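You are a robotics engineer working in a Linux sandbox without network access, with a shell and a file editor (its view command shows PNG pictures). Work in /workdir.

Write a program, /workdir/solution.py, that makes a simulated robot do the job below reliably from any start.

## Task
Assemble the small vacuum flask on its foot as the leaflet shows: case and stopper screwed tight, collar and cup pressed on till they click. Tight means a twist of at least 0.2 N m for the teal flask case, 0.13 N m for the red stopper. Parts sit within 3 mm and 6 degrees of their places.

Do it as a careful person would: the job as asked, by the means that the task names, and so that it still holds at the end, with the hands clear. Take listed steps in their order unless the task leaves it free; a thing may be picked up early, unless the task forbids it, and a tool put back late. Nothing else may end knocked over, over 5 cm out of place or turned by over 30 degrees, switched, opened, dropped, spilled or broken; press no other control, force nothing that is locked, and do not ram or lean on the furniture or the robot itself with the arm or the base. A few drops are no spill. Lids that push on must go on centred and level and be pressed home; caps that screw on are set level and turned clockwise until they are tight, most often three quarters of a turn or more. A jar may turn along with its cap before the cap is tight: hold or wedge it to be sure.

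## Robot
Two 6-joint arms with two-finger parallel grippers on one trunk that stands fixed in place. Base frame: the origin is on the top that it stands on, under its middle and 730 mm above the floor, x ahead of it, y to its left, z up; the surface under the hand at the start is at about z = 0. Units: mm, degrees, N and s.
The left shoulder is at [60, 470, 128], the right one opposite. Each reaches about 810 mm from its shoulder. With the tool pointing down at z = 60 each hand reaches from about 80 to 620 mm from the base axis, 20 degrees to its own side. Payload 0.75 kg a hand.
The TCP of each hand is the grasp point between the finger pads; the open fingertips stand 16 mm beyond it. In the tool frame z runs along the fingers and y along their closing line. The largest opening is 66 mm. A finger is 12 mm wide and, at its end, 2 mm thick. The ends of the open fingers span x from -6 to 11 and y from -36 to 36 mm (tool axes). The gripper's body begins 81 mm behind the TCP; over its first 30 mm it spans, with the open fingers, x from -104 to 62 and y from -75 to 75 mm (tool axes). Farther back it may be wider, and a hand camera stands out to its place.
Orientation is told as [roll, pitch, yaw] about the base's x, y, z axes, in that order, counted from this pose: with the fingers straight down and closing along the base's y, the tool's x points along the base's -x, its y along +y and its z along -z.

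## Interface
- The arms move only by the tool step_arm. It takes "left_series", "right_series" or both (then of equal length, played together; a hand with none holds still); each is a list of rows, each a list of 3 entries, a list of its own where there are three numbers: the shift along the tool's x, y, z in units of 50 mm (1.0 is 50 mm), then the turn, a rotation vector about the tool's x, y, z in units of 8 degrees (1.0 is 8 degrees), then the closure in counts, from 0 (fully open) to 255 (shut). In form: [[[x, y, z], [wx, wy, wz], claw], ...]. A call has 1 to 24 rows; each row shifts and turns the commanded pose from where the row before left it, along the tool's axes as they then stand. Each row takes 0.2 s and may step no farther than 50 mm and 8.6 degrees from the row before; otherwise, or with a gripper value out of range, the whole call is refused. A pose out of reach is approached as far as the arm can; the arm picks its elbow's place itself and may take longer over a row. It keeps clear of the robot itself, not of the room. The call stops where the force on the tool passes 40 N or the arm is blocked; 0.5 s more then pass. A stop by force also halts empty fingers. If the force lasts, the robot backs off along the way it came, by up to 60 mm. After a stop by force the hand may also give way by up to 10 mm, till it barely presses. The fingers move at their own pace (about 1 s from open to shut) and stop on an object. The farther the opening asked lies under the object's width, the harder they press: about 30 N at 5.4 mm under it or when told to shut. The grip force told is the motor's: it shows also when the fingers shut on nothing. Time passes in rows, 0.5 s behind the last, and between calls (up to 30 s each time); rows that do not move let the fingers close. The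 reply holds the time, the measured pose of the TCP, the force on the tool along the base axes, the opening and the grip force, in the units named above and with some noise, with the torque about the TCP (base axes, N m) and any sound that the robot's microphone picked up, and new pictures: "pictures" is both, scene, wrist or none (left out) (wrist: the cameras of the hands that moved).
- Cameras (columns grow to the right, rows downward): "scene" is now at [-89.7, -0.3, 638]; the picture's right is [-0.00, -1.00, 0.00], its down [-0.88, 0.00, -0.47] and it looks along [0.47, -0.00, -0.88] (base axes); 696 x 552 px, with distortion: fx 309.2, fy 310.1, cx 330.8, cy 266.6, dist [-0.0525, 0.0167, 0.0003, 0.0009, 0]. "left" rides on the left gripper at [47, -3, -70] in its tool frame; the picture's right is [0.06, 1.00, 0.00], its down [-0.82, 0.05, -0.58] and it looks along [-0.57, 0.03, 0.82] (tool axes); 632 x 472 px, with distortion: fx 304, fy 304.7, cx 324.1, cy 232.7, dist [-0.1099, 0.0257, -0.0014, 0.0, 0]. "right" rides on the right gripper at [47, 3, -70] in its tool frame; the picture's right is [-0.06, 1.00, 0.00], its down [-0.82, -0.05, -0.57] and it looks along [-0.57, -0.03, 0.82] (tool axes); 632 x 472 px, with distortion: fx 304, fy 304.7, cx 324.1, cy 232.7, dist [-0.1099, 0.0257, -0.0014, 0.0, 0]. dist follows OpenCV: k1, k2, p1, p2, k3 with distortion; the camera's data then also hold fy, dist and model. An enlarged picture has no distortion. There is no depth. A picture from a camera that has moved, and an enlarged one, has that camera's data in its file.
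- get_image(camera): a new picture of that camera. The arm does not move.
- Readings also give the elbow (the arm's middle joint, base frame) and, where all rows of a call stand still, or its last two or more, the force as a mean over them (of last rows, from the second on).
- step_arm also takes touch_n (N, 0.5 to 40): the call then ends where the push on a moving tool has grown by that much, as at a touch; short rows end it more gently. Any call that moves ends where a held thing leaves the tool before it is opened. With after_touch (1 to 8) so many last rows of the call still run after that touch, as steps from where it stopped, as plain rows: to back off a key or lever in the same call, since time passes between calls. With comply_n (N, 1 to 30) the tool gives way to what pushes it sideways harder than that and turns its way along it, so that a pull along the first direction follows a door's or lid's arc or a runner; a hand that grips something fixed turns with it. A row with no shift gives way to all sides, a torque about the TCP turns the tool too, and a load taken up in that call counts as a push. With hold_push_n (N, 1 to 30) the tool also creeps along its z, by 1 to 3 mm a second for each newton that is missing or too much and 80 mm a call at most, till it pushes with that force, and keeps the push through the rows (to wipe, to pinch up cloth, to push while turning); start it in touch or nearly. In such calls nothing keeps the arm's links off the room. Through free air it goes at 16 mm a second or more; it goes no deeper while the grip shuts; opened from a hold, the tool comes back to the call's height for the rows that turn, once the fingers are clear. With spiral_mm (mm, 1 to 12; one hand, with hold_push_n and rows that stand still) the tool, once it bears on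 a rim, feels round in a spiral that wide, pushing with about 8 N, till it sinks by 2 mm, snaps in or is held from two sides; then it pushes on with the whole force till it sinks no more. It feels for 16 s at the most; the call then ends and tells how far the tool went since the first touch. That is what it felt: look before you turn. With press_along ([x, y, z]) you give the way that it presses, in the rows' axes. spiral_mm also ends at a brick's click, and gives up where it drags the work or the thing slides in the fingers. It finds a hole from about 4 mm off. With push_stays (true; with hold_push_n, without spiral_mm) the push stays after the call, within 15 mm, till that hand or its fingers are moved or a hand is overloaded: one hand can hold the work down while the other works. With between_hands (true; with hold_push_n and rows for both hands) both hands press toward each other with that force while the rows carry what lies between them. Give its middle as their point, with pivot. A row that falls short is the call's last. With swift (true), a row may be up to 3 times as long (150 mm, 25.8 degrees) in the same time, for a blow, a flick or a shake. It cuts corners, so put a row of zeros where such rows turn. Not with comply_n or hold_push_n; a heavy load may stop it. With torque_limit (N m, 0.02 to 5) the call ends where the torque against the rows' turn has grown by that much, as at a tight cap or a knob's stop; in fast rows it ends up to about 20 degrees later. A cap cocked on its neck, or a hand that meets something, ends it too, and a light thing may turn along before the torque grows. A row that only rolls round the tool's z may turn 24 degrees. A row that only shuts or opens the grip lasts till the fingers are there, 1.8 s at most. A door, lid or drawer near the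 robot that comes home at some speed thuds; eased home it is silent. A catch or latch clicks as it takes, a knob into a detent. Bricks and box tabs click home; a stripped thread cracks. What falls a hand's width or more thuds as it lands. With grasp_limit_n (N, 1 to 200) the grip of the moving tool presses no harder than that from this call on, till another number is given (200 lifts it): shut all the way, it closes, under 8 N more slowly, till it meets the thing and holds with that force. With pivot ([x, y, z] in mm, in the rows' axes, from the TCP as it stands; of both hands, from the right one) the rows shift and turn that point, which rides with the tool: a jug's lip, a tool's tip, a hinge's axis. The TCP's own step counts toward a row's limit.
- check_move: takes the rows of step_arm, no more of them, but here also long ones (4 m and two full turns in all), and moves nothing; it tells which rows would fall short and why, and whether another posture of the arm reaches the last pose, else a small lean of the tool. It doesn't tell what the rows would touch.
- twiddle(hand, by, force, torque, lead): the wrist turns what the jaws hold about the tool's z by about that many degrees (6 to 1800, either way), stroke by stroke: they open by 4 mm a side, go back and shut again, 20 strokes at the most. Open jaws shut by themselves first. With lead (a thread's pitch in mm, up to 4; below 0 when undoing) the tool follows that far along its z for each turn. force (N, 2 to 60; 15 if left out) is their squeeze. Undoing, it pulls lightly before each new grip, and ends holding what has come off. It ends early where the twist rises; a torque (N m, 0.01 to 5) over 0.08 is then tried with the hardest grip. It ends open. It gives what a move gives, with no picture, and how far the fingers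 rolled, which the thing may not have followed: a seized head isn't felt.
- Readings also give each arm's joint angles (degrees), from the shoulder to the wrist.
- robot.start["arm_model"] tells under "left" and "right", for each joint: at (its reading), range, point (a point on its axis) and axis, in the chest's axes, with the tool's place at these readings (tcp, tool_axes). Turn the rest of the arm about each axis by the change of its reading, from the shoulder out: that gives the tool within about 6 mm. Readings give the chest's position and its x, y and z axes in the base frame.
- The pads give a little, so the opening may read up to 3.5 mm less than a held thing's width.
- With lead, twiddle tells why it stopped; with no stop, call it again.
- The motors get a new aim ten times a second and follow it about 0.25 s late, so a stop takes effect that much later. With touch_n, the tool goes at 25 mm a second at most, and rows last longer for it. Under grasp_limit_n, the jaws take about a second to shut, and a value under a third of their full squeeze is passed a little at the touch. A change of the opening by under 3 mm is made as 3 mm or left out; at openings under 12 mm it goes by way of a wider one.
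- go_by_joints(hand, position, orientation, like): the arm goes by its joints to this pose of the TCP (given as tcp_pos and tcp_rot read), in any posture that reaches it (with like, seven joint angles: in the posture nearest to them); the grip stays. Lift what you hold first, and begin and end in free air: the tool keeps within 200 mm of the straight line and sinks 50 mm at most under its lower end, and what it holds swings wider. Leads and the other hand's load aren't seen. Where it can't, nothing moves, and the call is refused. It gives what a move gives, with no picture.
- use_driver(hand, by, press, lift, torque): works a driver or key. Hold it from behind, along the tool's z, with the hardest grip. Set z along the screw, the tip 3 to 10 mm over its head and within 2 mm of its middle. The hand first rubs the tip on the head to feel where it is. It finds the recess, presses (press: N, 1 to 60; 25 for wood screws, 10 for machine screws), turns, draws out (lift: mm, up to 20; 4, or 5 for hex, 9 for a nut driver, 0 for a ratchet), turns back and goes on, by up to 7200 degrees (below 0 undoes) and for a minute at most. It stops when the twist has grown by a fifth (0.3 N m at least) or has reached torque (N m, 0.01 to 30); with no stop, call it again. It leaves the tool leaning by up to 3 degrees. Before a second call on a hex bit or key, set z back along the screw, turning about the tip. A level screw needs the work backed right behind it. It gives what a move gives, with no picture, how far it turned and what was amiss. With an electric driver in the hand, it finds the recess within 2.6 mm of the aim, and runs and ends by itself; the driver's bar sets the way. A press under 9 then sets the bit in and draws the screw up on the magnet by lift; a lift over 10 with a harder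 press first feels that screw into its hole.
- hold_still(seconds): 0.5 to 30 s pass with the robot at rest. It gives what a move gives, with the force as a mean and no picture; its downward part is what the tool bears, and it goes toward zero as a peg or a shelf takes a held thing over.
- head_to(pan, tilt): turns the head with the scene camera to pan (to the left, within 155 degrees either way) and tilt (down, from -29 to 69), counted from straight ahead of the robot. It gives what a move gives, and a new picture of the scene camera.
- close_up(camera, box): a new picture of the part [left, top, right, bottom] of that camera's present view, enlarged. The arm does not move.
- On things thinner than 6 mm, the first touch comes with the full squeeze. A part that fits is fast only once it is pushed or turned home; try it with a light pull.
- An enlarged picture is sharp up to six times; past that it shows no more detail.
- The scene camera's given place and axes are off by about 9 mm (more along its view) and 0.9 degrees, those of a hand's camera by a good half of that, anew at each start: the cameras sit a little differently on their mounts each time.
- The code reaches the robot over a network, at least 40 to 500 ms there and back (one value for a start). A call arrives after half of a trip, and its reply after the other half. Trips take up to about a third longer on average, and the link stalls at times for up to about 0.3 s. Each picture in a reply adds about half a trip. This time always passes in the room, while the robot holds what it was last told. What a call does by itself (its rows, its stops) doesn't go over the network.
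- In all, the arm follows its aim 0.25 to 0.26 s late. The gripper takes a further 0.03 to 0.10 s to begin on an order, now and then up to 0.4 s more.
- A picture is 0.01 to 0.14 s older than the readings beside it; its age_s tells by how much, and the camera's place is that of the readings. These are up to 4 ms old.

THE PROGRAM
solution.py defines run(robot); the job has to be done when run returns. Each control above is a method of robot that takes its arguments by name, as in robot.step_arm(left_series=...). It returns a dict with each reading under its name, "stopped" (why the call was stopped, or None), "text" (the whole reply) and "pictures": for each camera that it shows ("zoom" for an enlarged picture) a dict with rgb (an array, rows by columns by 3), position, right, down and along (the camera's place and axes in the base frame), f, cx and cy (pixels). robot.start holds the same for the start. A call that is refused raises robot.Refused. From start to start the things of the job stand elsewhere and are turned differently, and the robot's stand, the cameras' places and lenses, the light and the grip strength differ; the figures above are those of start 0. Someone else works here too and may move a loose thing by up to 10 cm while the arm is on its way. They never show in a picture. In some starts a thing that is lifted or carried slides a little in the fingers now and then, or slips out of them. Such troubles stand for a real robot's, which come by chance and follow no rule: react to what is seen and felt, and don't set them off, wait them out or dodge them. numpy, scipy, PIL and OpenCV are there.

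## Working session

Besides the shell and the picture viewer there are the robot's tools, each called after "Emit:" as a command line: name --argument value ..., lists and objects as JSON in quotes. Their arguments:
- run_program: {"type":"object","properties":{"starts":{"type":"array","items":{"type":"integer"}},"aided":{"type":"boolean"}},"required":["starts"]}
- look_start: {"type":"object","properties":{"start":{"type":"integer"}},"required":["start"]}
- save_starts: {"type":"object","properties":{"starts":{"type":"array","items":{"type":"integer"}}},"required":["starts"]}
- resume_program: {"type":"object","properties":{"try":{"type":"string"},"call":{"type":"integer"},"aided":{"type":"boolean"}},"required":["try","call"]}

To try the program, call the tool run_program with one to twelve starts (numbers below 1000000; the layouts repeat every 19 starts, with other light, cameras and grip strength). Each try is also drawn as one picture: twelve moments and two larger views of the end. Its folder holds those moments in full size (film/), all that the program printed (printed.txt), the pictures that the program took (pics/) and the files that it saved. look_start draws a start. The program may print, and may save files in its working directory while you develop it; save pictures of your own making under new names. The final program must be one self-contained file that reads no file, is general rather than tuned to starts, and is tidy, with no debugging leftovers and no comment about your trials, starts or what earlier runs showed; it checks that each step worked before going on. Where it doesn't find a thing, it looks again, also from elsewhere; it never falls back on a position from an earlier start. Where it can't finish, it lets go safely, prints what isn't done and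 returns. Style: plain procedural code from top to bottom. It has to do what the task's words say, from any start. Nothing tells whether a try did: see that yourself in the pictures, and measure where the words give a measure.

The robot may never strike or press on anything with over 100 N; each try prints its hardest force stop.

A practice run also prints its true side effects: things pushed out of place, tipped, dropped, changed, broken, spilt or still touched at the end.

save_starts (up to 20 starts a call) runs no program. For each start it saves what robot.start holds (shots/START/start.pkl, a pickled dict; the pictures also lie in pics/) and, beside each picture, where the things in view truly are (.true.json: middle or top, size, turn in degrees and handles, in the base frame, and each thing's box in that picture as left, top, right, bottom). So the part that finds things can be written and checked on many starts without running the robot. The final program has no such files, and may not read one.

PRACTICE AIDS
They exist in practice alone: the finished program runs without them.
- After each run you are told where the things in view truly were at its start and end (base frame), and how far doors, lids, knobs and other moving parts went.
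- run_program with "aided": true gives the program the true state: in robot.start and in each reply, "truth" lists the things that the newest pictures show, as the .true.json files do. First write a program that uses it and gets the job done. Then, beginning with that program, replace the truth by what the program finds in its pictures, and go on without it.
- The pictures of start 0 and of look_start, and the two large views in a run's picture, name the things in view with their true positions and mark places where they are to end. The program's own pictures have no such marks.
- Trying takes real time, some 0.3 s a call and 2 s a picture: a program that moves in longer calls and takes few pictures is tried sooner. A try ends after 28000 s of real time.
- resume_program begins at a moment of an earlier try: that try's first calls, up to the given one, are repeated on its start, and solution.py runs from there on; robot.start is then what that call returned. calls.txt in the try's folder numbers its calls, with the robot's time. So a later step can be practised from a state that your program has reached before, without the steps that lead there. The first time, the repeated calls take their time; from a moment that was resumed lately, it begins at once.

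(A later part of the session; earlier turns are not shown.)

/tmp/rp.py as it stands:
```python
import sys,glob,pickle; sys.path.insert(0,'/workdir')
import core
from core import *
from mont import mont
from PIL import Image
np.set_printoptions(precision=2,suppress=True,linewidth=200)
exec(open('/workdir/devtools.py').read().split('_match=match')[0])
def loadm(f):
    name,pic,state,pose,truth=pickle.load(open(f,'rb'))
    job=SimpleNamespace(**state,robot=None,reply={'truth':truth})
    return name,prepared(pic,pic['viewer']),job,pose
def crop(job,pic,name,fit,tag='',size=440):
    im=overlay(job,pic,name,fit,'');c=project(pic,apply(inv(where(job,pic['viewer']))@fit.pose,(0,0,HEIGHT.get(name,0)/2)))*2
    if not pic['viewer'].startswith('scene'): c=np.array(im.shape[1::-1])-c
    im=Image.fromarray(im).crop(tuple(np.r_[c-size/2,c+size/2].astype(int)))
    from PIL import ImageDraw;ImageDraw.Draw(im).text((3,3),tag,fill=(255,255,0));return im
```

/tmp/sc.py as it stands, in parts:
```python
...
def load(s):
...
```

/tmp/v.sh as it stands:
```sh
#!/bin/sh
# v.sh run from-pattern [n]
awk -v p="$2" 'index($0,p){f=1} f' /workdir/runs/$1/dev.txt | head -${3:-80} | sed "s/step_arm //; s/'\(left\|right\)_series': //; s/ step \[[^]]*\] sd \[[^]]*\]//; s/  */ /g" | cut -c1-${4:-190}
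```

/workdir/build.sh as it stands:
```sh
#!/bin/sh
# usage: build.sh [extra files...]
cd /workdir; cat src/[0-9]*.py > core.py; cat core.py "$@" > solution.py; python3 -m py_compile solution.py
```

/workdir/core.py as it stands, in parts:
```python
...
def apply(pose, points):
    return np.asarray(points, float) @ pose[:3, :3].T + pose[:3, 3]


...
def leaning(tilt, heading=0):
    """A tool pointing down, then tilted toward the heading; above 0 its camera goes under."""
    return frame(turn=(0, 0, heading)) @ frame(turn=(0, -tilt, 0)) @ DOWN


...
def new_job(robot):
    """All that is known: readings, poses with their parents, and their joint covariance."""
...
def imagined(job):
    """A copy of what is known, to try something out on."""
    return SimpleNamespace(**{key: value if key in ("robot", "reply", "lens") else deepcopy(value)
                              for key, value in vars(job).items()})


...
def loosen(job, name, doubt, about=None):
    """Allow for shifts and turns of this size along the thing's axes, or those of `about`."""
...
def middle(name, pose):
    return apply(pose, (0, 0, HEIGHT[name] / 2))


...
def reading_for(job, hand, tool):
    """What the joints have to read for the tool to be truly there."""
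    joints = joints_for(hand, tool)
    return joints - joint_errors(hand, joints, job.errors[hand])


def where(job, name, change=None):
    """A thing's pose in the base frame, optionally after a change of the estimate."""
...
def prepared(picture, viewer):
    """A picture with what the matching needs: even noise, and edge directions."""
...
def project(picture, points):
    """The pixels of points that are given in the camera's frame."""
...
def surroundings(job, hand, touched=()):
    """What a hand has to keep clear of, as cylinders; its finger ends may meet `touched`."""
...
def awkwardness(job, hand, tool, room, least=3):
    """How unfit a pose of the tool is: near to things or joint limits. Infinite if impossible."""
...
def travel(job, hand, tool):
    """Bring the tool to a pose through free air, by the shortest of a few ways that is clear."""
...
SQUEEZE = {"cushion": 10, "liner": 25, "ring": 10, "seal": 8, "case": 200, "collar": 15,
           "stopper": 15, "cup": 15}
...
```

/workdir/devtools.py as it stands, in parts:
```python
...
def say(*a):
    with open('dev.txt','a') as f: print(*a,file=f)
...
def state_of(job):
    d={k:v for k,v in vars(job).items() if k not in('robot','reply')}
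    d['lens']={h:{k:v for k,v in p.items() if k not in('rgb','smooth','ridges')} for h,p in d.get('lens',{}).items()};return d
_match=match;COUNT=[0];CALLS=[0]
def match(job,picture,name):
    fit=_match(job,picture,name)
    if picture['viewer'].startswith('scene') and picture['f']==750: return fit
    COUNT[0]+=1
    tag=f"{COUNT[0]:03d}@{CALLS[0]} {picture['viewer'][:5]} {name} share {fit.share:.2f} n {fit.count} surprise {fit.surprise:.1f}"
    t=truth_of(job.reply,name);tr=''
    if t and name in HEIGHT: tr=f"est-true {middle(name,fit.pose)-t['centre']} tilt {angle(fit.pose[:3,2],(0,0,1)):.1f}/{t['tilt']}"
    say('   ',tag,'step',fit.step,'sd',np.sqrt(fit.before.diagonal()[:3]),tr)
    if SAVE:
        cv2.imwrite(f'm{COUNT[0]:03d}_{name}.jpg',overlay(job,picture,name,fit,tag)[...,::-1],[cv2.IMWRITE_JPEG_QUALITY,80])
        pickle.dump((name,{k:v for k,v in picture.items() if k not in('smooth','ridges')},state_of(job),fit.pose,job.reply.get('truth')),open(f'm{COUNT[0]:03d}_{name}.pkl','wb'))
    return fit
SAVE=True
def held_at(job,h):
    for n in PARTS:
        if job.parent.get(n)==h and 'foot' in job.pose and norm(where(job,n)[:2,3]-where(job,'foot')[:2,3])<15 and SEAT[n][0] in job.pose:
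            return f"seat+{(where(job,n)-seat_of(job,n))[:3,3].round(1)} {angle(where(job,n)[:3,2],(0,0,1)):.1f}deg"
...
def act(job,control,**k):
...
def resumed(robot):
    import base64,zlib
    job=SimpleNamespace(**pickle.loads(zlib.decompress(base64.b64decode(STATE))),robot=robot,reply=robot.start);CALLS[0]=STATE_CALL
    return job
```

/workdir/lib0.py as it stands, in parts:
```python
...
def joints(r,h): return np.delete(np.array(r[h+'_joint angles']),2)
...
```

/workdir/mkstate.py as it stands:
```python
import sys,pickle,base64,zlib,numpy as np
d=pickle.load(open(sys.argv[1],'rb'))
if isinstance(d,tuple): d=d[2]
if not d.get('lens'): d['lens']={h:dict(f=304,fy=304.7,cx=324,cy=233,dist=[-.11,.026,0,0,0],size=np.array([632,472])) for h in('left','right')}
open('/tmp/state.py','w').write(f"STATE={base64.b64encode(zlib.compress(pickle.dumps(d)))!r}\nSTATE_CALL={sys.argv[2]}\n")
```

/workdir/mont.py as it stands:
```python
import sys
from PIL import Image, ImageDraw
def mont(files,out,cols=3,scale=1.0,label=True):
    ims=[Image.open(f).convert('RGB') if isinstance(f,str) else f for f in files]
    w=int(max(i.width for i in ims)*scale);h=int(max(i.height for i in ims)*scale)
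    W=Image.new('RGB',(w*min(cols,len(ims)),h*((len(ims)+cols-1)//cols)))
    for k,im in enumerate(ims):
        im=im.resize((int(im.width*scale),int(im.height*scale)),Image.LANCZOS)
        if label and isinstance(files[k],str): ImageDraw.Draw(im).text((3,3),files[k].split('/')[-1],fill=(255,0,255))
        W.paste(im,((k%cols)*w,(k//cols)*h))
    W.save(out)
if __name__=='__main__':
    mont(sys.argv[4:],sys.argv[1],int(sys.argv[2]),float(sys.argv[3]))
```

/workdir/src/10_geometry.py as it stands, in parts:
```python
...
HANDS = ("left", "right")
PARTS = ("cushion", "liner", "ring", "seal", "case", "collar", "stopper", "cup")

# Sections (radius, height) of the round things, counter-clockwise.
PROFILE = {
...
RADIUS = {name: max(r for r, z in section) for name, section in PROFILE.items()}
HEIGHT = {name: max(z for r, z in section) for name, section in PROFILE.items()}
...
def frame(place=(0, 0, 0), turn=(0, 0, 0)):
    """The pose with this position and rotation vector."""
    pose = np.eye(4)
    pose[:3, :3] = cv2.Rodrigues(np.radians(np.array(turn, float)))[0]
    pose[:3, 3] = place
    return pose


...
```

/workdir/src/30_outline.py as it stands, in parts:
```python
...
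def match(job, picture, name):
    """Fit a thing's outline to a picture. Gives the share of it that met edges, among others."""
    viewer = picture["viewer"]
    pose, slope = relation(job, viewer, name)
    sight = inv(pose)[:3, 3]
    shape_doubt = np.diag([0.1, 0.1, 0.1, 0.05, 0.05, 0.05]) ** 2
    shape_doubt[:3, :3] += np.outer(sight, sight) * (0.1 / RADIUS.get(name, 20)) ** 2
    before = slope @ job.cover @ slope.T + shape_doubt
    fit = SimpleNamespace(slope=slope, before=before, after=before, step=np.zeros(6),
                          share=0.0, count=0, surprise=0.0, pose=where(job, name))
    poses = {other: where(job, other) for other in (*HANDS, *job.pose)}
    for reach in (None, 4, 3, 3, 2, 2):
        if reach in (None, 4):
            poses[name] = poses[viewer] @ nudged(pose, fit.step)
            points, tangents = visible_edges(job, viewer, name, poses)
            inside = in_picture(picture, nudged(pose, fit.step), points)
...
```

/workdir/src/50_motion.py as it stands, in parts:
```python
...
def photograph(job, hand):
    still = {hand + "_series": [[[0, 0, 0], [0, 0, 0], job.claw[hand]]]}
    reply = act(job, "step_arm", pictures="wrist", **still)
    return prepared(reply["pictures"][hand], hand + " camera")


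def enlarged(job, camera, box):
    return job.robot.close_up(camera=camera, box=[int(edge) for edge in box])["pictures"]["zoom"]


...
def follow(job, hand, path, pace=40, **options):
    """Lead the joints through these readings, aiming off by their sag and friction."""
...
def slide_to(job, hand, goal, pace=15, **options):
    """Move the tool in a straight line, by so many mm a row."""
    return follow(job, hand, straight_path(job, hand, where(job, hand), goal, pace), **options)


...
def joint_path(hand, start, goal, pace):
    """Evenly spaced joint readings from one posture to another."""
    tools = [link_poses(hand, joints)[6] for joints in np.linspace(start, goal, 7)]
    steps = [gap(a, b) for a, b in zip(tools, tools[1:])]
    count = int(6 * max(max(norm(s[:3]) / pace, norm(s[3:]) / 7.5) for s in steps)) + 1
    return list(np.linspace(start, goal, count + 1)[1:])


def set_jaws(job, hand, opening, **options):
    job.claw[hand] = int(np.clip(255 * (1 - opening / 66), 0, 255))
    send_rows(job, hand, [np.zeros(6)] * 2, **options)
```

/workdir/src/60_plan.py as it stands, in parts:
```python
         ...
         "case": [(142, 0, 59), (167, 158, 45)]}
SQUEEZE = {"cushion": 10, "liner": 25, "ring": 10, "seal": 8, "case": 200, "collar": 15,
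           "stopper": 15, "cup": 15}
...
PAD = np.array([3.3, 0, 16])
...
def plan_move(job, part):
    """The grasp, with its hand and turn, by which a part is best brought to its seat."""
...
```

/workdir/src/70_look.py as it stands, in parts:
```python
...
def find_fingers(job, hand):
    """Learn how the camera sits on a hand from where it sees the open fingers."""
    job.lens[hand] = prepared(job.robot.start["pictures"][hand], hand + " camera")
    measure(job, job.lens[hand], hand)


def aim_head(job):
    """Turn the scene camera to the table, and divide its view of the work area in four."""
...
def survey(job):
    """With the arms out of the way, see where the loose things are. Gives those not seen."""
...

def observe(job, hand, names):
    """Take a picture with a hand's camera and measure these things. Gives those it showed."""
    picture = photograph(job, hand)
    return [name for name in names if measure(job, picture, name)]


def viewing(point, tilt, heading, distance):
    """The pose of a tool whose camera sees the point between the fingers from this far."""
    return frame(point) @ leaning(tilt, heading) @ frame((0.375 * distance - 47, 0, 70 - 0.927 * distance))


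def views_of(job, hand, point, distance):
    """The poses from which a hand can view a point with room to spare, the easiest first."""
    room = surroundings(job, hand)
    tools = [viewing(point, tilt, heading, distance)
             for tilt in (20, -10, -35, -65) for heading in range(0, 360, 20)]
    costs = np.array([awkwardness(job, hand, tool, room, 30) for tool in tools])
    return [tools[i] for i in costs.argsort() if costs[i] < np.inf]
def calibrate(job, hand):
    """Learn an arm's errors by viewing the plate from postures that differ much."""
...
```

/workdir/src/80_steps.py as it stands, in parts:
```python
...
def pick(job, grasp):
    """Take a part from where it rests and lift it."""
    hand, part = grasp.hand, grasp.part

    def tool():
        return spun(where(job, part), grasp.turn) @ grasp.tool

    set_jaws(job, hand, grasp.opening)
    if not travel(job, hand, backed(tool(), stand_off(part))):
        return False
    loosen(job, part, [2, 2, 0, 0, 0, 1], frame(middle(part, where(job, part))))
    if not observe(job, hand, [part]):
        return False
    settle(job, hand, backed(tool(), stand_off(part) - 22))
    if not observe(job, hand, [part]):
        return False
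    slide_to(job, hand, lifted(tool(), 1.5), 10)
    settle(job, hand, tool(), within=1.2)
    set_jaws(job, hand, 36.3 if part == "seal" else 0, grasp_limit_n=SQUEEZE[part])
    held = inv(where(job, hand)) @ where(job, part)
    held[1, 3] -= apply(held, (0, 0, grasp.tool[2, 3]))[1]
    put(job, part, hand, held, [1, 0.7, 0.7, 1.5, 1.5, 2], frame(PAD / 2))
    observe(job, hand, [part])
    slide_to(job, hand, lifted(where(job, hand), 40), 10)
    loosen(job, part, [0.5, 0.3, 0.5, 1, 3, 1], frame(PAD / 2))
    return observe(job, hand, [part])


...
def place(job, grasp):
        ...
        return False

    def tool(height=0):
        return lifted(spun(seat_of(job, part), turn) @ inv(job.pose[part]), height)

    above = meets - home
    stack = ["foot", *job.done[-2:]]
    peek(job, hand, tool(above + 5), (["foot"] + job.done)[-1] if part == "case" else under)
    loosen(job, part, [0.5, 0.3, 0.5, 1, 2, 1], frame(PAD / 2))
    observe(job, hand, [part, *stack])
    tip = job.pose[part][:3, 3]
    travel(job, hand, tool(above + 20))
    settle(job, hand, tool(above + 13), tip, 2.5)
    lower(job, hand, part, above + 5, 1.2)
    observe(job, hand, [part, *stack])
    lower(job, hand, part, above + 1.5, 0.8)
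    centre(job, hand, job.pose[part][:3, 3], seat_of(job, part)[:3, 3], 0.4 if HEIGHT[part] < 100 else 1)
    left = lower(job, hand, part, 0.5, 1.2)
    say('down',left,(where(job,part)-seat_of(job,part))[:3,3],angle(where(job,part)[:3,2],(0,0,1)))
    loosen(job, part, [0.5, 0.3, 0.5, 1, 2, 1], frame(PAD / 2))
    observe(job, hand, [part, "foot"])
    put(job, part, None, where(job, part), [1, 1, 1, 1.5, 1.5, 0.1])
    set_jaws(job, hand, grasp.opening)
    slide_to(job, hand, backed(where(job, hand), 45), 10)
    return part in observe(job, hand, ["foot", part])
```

View /tmp/a.png

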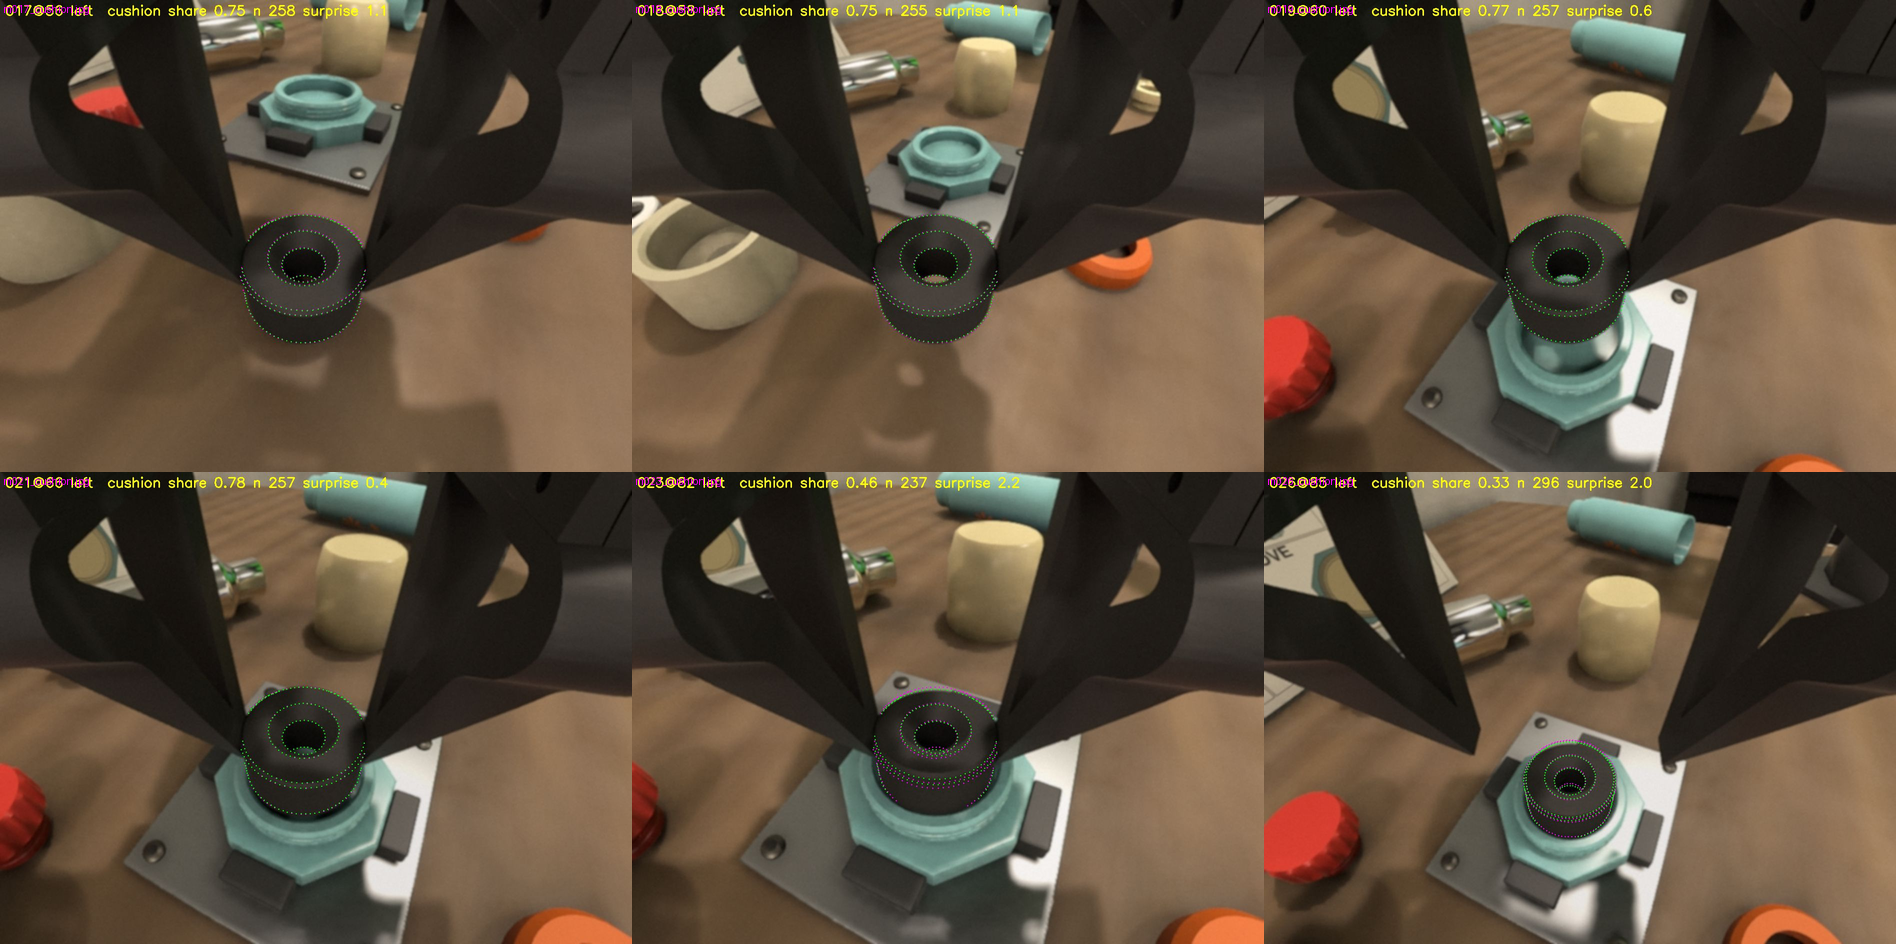

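```bash
cd /workdir && python3 - <<'EOF'
p='/workdir/src/30_outline.py';s=open(p).read()
s=s.replace('''    shape_doubt[:3, :3] += np.outer(sight, sight) * (0.1 / RADIUS.get(name, 20)) ** 2
''','''    size_doubt = 0.7 if name in SOFT and job.parent[name] in HANDS else 0.1
    shape_doubt[:3, :3] += np.outer(sight, sight) * (size_doubt / RADIUS.get(name, 20)) ** 2
''')
s+='''def track(job, picture, name, doubt, about=None):
    """Measure a thing that may have shifted by this much, if a shift explains the picture better."""
    trial = imagined(job)
    loosen(trial, name, doubt, about)
    if match(trial, picture, name).share > match(job, picture, name).share + 0.05:
        if not measure(trial, picture, name):
            return False
        vars(job).update(vars(trial))
        return True
    return measure(job, picture, name)


'''
open(p,'w').write(s)
p='/workdir/src/10_geometry.py';s=open(p).read()
s=s.replace('''"stopper", "cup")
''','''"stopper", "cup")
SOFT = ("cushion", "seal")
''',1)
open(p,'w').write(s)
p='/workdir/src/70_look.py';s=open(p).read()
a=s.index('def observe');b=s.index('def viewing')
s=s[:a]+'''def observe(job, hand, names):
    """Take a picture with a hand's camera and measure these things. Gives those it showed."""
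    picture = photograph(job, hand)
    seen = []
    for name in names:
        if job.parent[name] == hand:
            found = track(job, picture, name, [3, 1, 3, 3, 8, 3], frame(PAD / 2))
        elif name == "foot":
            found = measure(job, picture, name)
        else:
            found = track(job, picture, name, [3, 3, 0.5, 1, 1, 2], frame(middle(name, where(job, name))))
        if found:
            seen.append(name)
    return seen


'''+s[b:]
open(p,'w').write(s)
p='/workdir/src/60_plan.py';s=open(p).read()
s=s.replace('SQUEEZE = {"cushion": 10,','SQUEEZE = {"cushion": 4,').replace('"seal": 8,','"seal": 1,')
open(p,'w').write(s)
p='/workdir/src/80_steps.py';s=open(p).read()
s=s.replace("    loosen(job, part, [2, 2, 0, 0, 0, 1], frame(middle(part, where(job, part))))\n","    loosen(job, part, [2, 2, 0, 0, 0, 1], frame(middle(part, where(job, part))))\n")
s=s.replace("[1, 0.7, 0.7, 1.5, 1.5, 2], frame(PAD / 2))","[0.5, 0.5, 0.4, 1, 1, 1.5], frame(PAD / 2))")
s=s.replace("    loosen(job, part, [0.5, 0.3, 0.5, 1, 3, 1], frame(PAD / 2))\n","").replace("    loosen(job, part, [0.5, 0.3, 0.5, 1, 2, 1], frame(PAD / 2))\n","")
s=s.replace('36.3 if part == "seal" else 0','SEALGAP if part == "seal" else 0').replace("0.4 if HEIGHT","0.5 if HEIGHT")
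open(p,'w').write(s)
p='/workdir/devtools.py';s=open(p).read()
s=s.replace("_match=match;COUNT","_measure=measure;_match=match;LOUD=[0];COUNT")
s=s.replace("if picture['viewer'].startswith('scene') and picture['f']==750: return fit","if not LOUD[0] or picture['viewer'].startswith('scene') and picture['f']==750: return fit")
s=s.replace("SAVE=True\n","""SAVE=True
def measure(job,picture,name):
    LOUD[0]=1;r=_measure(job,picture,name);LOUD[0]=0;return r
""")
s=s.replace("""    say('   ',tag,'step'""","""    if fit.count==0: return fit
    say('   ',tag,'step'""")
open(p,'w').write(s)
EOF
cat > /tmp/p2.py <<'EOF'
def run(robot):
    global SEALGAP
    job=new_job(robot)
    for hand in HANDS: find_fingers(job,hand)
    aim_head(job)
    survey(job)
    SEALGAP=0 if where(job,'foot')[1,3]>0 else 36.3
    for hand in HANDS:
        calibrate(job,hand)
    for part in PARTS[:5]:
        for attempt in range(3):
            survey(job)
            grasp=plan_move(job,part)
            if pick(job,grasp): break
            if job.parent[part]: return
        if not place(job,grasp): break
        job.done.append(part)
    survey(job)
    act(job,'head_to',pan=0,tilt=63)
EOF
./build.sh devtools.py /tmp/p2.py
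```

```text
(no output)
```

Emit:
run_program --starts '[0,5]' --aided true

```text
start 0: the program ran to its end; ended at 359 s after 205 calls; force stops 0; side effects: none; picture: runs/019_start0/film.png
truly, at the start (base frame, mm): black liner cushion middle [226.0, 178.0, 10.0], turned -175.0 degrees; silvered glass liner middle [260.0, 303.0, 24.0], turned 67.0 degrees; orange shoulder ring middle [93.0, 129.0, 7.0], turned -72.0 degrees; white mouth seal middle [108.0, 38.0, 6.0], turned -49.0 degrees; teal flask case middle [379.0, -123.0, 24.0], turned -6.0 degrees; cream pouring collar middle [251.0, -195.0, 11.0], turned -10.0 degrees; red stopper middle [420.0, 24.0, 15.0], turned -72.0 degrees; cream cup middle [272.0, -320.0, 29.0], turned -162.0 degrees; flask foot middle [250.0, 30.0, 16.0], turned -90.0 degrees; flask leaflet middle [575.0, -8.0, 133.0], turned -89.0 degrees
truly, at the end (base frame, mm): black liner cushion middle [250.0, 30.0, 27.0], turned 166.0 degrees; silvered glass liner middle [250.0, 30.0, 99.0], turned -25.0 degrees; orange shoulder ring middle [250.0, 30.0, 152.0], turned 13.0 degrees; white mouth seal middle [109.0, 36.0, 6.0], turned -46.0 degrees; teal flask case middle [379.0, -123.0, 24.0], turned -6.0 degrees; cream pouring collar middle [251.0, -195.0, 11.0], turned -10.0 degrees; red stopper middle [420.0, 24.0, 15.0], turned -72.0 degrees; cream cup middle [272.0, -320.0, 29.0], turned -162.0 degrees; burnt flower die middle [220.0, 640.0, 16.0], turned -90.0 degrees; silver foil guide middle [260.0, 820.0, 40.0], turned -90.0 degrees; new flower die middle [260.0, 820.0, 32.0], turned -90.0 degrees; black die frame middle [260.0, 820.0, 29.0], turned -90.0 degrees

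start 5: the program ran to its end; ended at 349 s after 207 calls; force stops 0; side effects: none; picture: runs/019_start5/film.png
truly, at the start (base frame, mm): black liner cushion middle [256.0, 46.0, 10.0], turned 38.0 degrees; silvered glass liner middle [442.0, -144.0, 24.0], turned -32.0 degrees; orange shoulder ring middle [193.0, -39.0, 7.0], turned 72.0 degrees; white mouth seal middle [465.0, 63.0, 6.0], turned 116.0 degrees; teal flask case middle [387.0, -471.0, 24.0], turned 74.0 degrees; cream pouring collar middle [156.0, -300.0, 11.0], turned -68.0 degrees; red stopper middle [399.0, -2.0, 15.0], turned -15.0 degrees; cream cup middle [322.0, -206.0, 29.0], turned 7.0 degrees; flask foot middle [300.0, -70.0, 16.0], turned -90.0 degrees; flask leaflet middle [623.0, -55.0, 133.0], turned -90.0 degrees
truly, at the end (base frame, mm): black liner cushion middle [300.0, -70.0, 27.0], turned 37.0 degrees; silvered glass liner middle [300.0, -70.0, 99.0], turned -127.0 degrees; orange shoulder ring middle [300.0, -70.0, 152.0], turned 96.0 degrees; white mouth seal middle [467.0, 61.0, 6.0], turned 120.0 degrees; teal flask case middle [387.0, -471.0, 24.0], turned 74.0 degrees; cream pouring collar middle [156.0, -300.0, 11.0], turned -68.0 degrees; red stopper middle [399.0, -2.0, 15.0], turned -15.0 degrees; cream cup middle [322.0, -206.0, 29.0], turned 7.0 degrees; flask leaflet middle [623.0, -55.0, 133.0], turned -90.0 degrees; flask foot middle [300.0, -70.0, 16.0], turned -90.0 degrees
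```

```bash
cd /workdir && for r in 019_start0 019_start5; do grep -h "^down\|grasp_limit" runs/$r/dev.txt | sed 's/step_arm.*grasp_limit_n//' | cut -c1-120;  /tmp/v.sh $r "> plan_move seal" 18 | tail -9; done; python3 mont.py /tmp/a.png 3 0.5 $(ls runs/019_start0/m*seal.jpg | sed -n '2,4p') $(ls runs/019_start5/m*seal.jpg | sed -n '2,4p')
```

```text
  #57 140.9s ': 4} at [223.1 175.3  29.6] F [1.1, 0.1, 0.5] open 38.4 grip 5.3  
down 0.02083003361952862 [ 0.12 -0.22  0.02] 0.64886311691005
  #97 197.6s ': 25} at [281.  288.9  26.6] F [-1.4, 1.1, -0.6] open 44.5 grip 23.4  
down 1.1887456787649349 [-0.01  1.54  1.19] 0.9256026543345568
  #134 258.9s ': 10} at [ 94.  128.8  19.5] F [1.7, -0.9, 6.0] open 50.7 grip 8.5  
down 0.9734010247392746 [-0.74  0.21  0.97] 1.266530521274539
  #176 319.1s ': 1} at [110.6  41.5  18.6] F [-0.6, 1.6, 0.5] open 35.0 grip 1.1  
down 5.6683276074890045 [ 0.7  -2.07  5.67] 1.1857988569264872
 #174 315.3s l {3} at [110.4 42.8 19.2] F [-1.2, 3.1, 0.9] open 59.8 grip 0.0 
 #175 316.3s l {1} at [110.1 41.7 18.7] F [-0.9, 1.6, 1.2] open 59.8 grip 0.1 
 #176 319.1s l {2, 'grasp_limit_n': 1} at [110.6 41.5 18.6] F [-0.6, 1.6, 0.5] open 35.0 grip 1.1 
 059@177 left seal share 0.87 n 195 surprise 1.0 est-true [-2.79 -3.19 -0.11] tilt 0.3/0
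 #178 322.3s l {5} at [110.4 41.3 55. ] F [-0.6, -0.1, -2.0] open 29.9 grip 0.0 
 060@179 left seal share 0.65 n 83 surprise 2.0 est-true [-5.39 -6.99 9.74] tilt 5.0/1
< pick ['seal'] cpu 1.1
> place
 #180 325.6s l {14} at [112.2 41.7 65.9] F [0.7, -1.2, -1.4] open 0.0 grip 12.4 stopped in row 1 (left hand): the held thing left the tool; the commanded pose is now the measured one stopped
  #60 143.1s ': 4} at [260.4  42.   26.7] F [-1.7, 1.4, 1.6] open 38.0 grip 4.4  
down 1.1570898945068926 [ 0.6  -0.58  1.16] 0.41797802759686387
  #104 202.7s ': 25} at [ 430.  -168.8   27.2] F [0.2, 0.1, 0.0] open 45.0 grip 22.5  
down 0.6309664331718601 [-0.07 -0.08  0.63] 1.2829419398676616
  #152 273.4s ': 10} at [197.5 -37.1  19.3] F [2.0, -0.2, 6.7] open 49.9 grip 9.5  
down 0.46214800022468694 [ 0.09 -0.09  0.46] 0.7355548398200332
  #204 344.3s ': 1} at [469.3  59.   21.5] F [1.9, -2.6, -0.4] open 35.4 grip 1.0  
 #193 331.3s l {1} at [464.6 64.5 42.2] F [0.1, 0.7, -1.1] open 57.2 grip 0.0 
 #194 332.3s l {1} at [464. 64. 42.7] F [1.6, -2.5, -1.4] open 57.2 grip 0.0 
 #195 333.3s l {1} at [461.8 66. 38.7] F [3.6, -3.2, -0.5] open 57.2 grip 0.0 
 058@196 left seal share 0.73 n 293 surprise 2.0 est-true [ 3.6 -2.52 -0.4 ] tilt 0.1/0
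 #197 335.8s l {2} at [468.2 59.8 25.6] F [-2.4, 2.1, 0.2] open 57.2 grip 0.0 
 #198 336.8s l {1} at [469.3 59.9 20.7] F [-0.6, -0.3, 1.0] open 57.2 grip 0.0 
 #199 337.9s l {1} at [468.6 61. 18.6] F [1.6, -3.1, 5.7] open 57.2 grip 0.1 
 #200 338.9s l {1} at [467.4 61.8 18.9] F [1.4, -2.9, 1.0] open 57.2 grip 0.1 
 #201 339.9s l {1} at [468.2 62.8 19.4] F [-0.3, 0.3, -1.5] open 57.2 grip 0.0 
```

View /tmp/a.png

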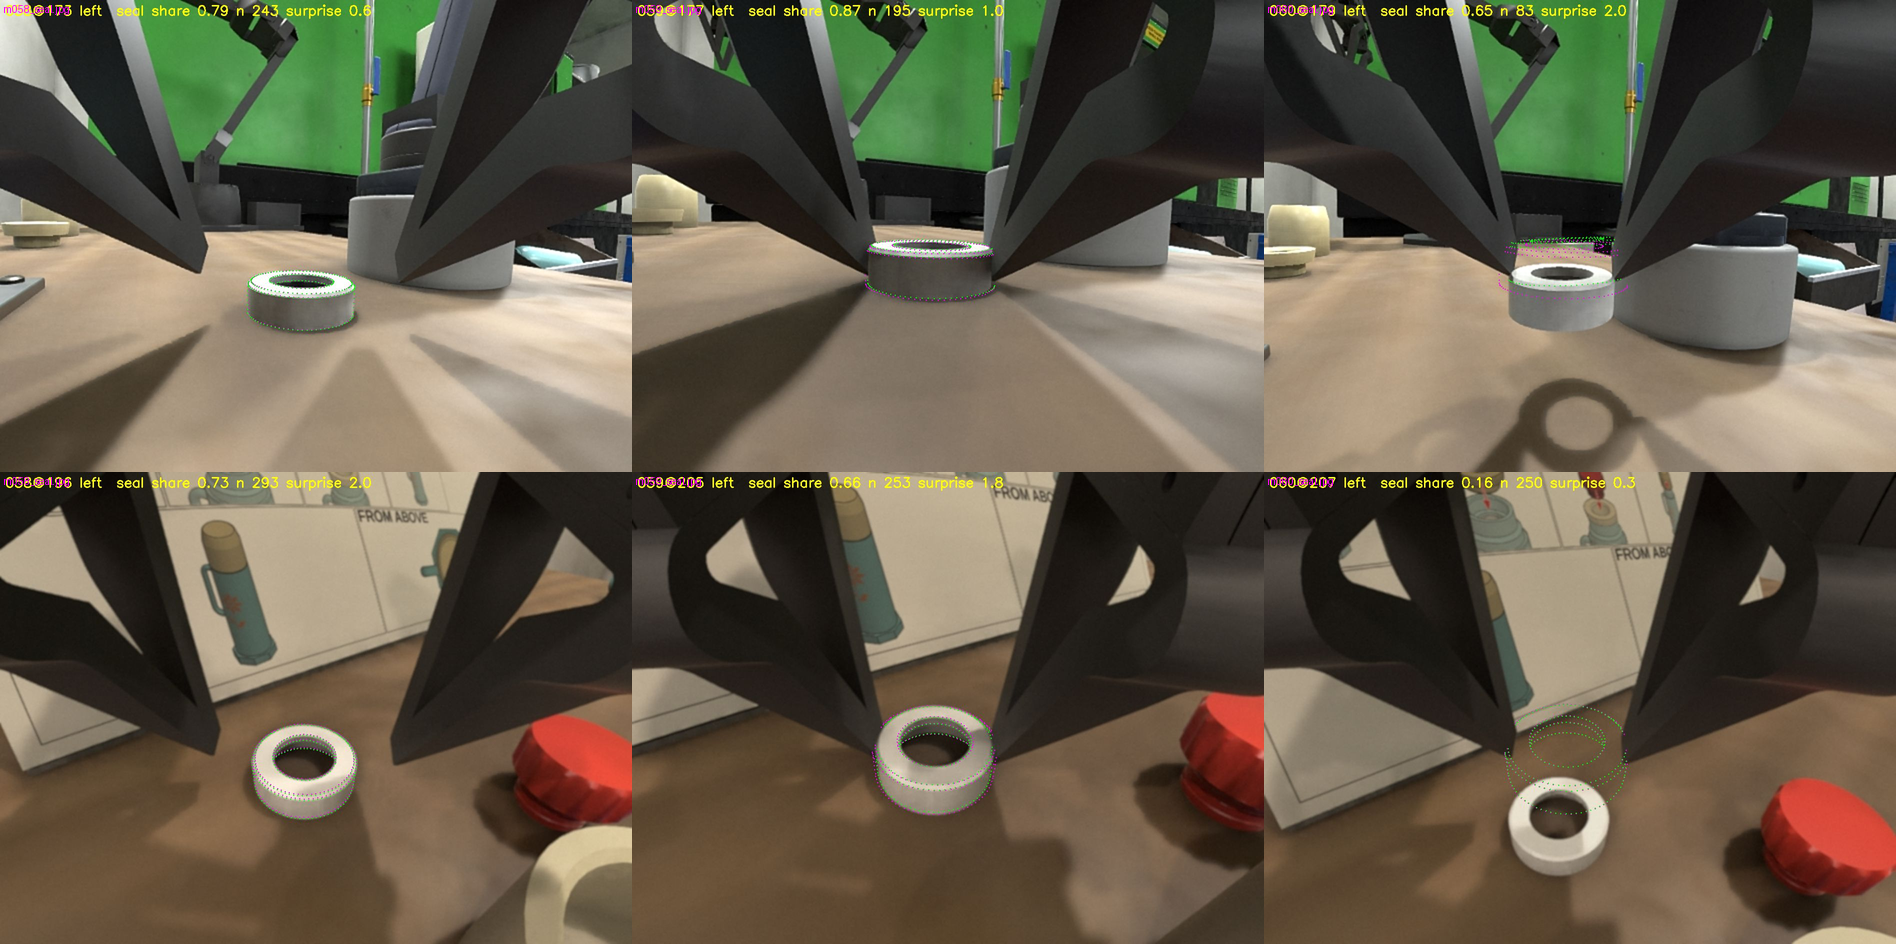

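```bash
cd /workdir && ls runs/019_start5/state*; grep -n "plan_move seal" -B3 runs/019_start5/dev.txt | cut -c1-100; cat > /tmp/p5.py <<'EOF'
def run(robot):
    global SEALGAP
    job=resumed(robot);SEALGAP=0;SQUEEZE['seal']=3
    grasp=plan_move(job,'seal');pick(job,grasp);hand=grasp.hand;other=HANDS[hand=='left']
    travel(job,hand,frame((300,100,200))@leaning(10,-60))
    out=[]
    tool=frame(where(job,'seal')[:3,3])@leaning(80,75)@frame((0.45*130-47,0,70-0.89*130))
    say(awkwardness(job,other,tool,surroundings(job,other)));follow(job,other,joint_path(other,job.joints[other],reading_for(job,other,frame((0,-120,0))@tool),35));slide_to(job,other,tool)
    for lim in(3,4,6,10):
        set_jaws(job,hand,0,grasp_limit_n=lim);act(job,'hold_still',seconds=3)
        pic=photograph(job,hand);p2=photograph(job,other)
        px=project(p2,apply(inv(where(job,other+' camera')),middle('seal',where(job,'seal'))))
        zoom=enlarged(job,other,np.clip(np.r_[px-[80,60],px+[80,60]],0,[631,471,631,471]))
        out.append((dict(zoom,viewer=other+' camera'),{k:v for k,v in pic.items() if k not in('smooth','ridges')},deepcopy(state_of(job))))
    pickle.dump(out,open('seal.pkl','wb'))
EOF
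```

```text
runs/019_start5/state009.pkl
runs/019_start5/state025.pkl
runs/019_start5/state043.pkl
runs/019_start5/state047.pkl
runs/019_start5/state063.pkl
runs/019_start5/state087.pkl
runs/019_start5/state092.pkl
runs/019_start5/state107.pkl
runs/019_start5/state137.pkl
runs/019_start5/state142.pkl
runs/019_start5/state155.pkl
runs/019_start5/state181.pkl
runs/019_start5/state186.pkl
runs/019_start5/state207.pkl
233-> survey
234-  #182 316.9s step_arm l {'left_series': 20} at [252.1 469.7 277.8] F [1.3, -0.7, 1.3] open 66.0
235-< survey [] cpu 0.4
236:> plan_move seal
```

```bash
cd /workdir && python3 mkstate.py runs/019_start5/state186.pkl 186 && ./build.sh devtools.py /tmp/state.py /tmp/p5.py
```

```text
(no output)
```

Emit:
resume_program --try "019_start5" --call 186 --aided true

```text
start 5: the program ran to its end; ended at 389 s after 40 calls; force stops 0; side effects: fl seal is still touched; picture: runs/020_start5/film.png
truly, at the start (base frame, mm): black liner cushion middle [256.0, 46.0, 10.0], turned 38.0 degrees; silvered glass liner middle [442.0, -144.0, 24.0], turned -32.0 degrees; orange shoulder ring middle [193.0, -39.0, 7.0], turned 72.0 degrees; white mouth seal middle [465.0, 63.0, 6.0], turned 116.0 degrees; teal flask case middle [387.0, -471.0, 24.0], turned 74.0 degrees; cream pouring collar middle [156.0, -300.0, 11.0], turned -68.0 degrees; red stopper middle [399.0, -2.0, 15.0], turned -15.0 degrees; cream cup middle [322.0, -206.0, 29.0], turned 7.0 degrees; flask foot middle [300.0, -70.0, 16.0], turned -90.0 degrees; flask leaflet middle [623.0, -55.0, 133.0], turned -90.0 degrees
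truly, at the end (base frame, mm): black liner cushion middle [300.0, -70.0, 27.0], turned 38.0 degrees; silvered glass liner middle [306.0, 51.0, 23.0], turned -177.0 degrees; orange shoulder ring middle [305.0, 106.0, 25.0], turned -179.0 degrees; white mouth seal middle [292.0, 107.0, 180.0], turned 105.0 degrees; teal flask case middle [387.0, -471.0, 24.0], turned 74.0 degrees; cream pouring collar middle [156.0, -300.0, 11.0], turned -68.0 degrees; red stopper middle [399.0, -2.0, 15.0], turned -15.0 degrees; cream cup middle [322.0, -206.0, 29.0], turned 7.0 degrees; flask foot middle [300.0, -69.0, 16.0], turned -90.0 degrees; flask leaflet middle [623.0, -55.0, 133.0], turned -90.0 degrees
```

```bash
cd /workdir && /tmp/v.sh 020_start5 "grasp_limit" 30 | cut -c1-140; cat > /tmp/t9.py <<'EOF'
import sys; sys.path.insert(0,'/tmp')
from rp import *
V=pickle.load(open('/workdir/runs/020_start5/seal.pkl','rb'));ims=[];b=[]
for zoom,pic,st in V:
    job=SimpleNamespace(**st);pic=prepared(pic,pic['viewer'])
    b.append(crop(job,pic,'seal',SimpleNamespace(pose=where(job,'seal')),str(job.opening),400))
    ims.append(Image.fromarray(zoom['rgb'][::-1,::-1]).resize((400,299)))
mont(b+ims,'/tmp/a.png',4,1)
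EOF
python3 /tmp/t9.py
```

```text
 #199 339.7s l {2, 'grasp_limit_n': 3} at [469.3 58.8 25. ] F [-2.0, 2.0, -0.1] open 22.9 grip 2.5 
 003@200 left seal share 0.27 n 221 surprise 1.9 est-true [ 3.87 -3.3 -0.96] tilt 0.6/0
 #201 342.7s l {4} at [470.7 58.1 61.7] F [0.2, -0.5, -1.8] open 22.9 grip 3.7 
 004@202 left seal share 0.32 n 221 surprise 2.0 est-true [ 4.29 -3.21 -0.64] tilt 0.5/0
< pick [] cpu 0.8
 #203 346.3s l {7} at [301.9 99.3 195.8] F [2.6, -3.0, 0.7] open 22.9 grip 3.9 
inf
 #204 351.9s r {24} at [ 268.9 -111.1 267.9] F [0.6, -0.6, 1.3] open 65.8 grip 0.1 
 #205 354.9s r {11} at [286.3 -61.2 171.6] F [0.0, 0.8, 1.7] open 65.8 grip 0.1 
 #206 357.6s r {9} at [285.9 59.1 168.2] F [-1.3, -2.1, -0.3] open 65.8 grip 0.0 heard: thud
 #207 358.8s l {2, 'grasp_limit_n': 3} at [299.2 101.1 197.3] F [1.1, -2.2, 0.1] open 22.9 grip 3.3 
 #208 362.6s hold_still r {'seconds': 3} at [285.8 60.4 168.8] F [-1.6, -1.8, 1.0] open 65.8 grip 0.1 
 #212 366.6s l {2, 'grasp_limit_n': 4} at [298.8 101.3 198.3] F [0.5, -1.5, 0.5] open 22.9 grip 3.5 
 #213 370.4s hold_still r {'seconds': 3} at [286. 61.3 168.7] F [-0.4, -1.6, -0.2] open 65.8 grip 0.0 
 #217 374.5s l {2, 'grasp_limit_n': 6} at [298.7 101.7 199.1] F [0.6, -1.4, -0.2] open 22.9 grip 3.4 
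 #218 378.3s hold_still r {'seconds': 3} at [285.9 61.3 167.8] F [0.1, -0.4, 0.7] open 65.8 grip 0.0 
 #222 382.3s l {2, 'grasp_limit_n': 10} at [298.3 101.6 199.7] F [-0.2, -0.8, 0.1] open 19.8 grip 8.0 
 #223 386.1s hold_still r {'seconds': 3} at [285.9 61.7 167.3] F [-1.3, -1.6, 0.9] open 65.8 grip 0.0 
```

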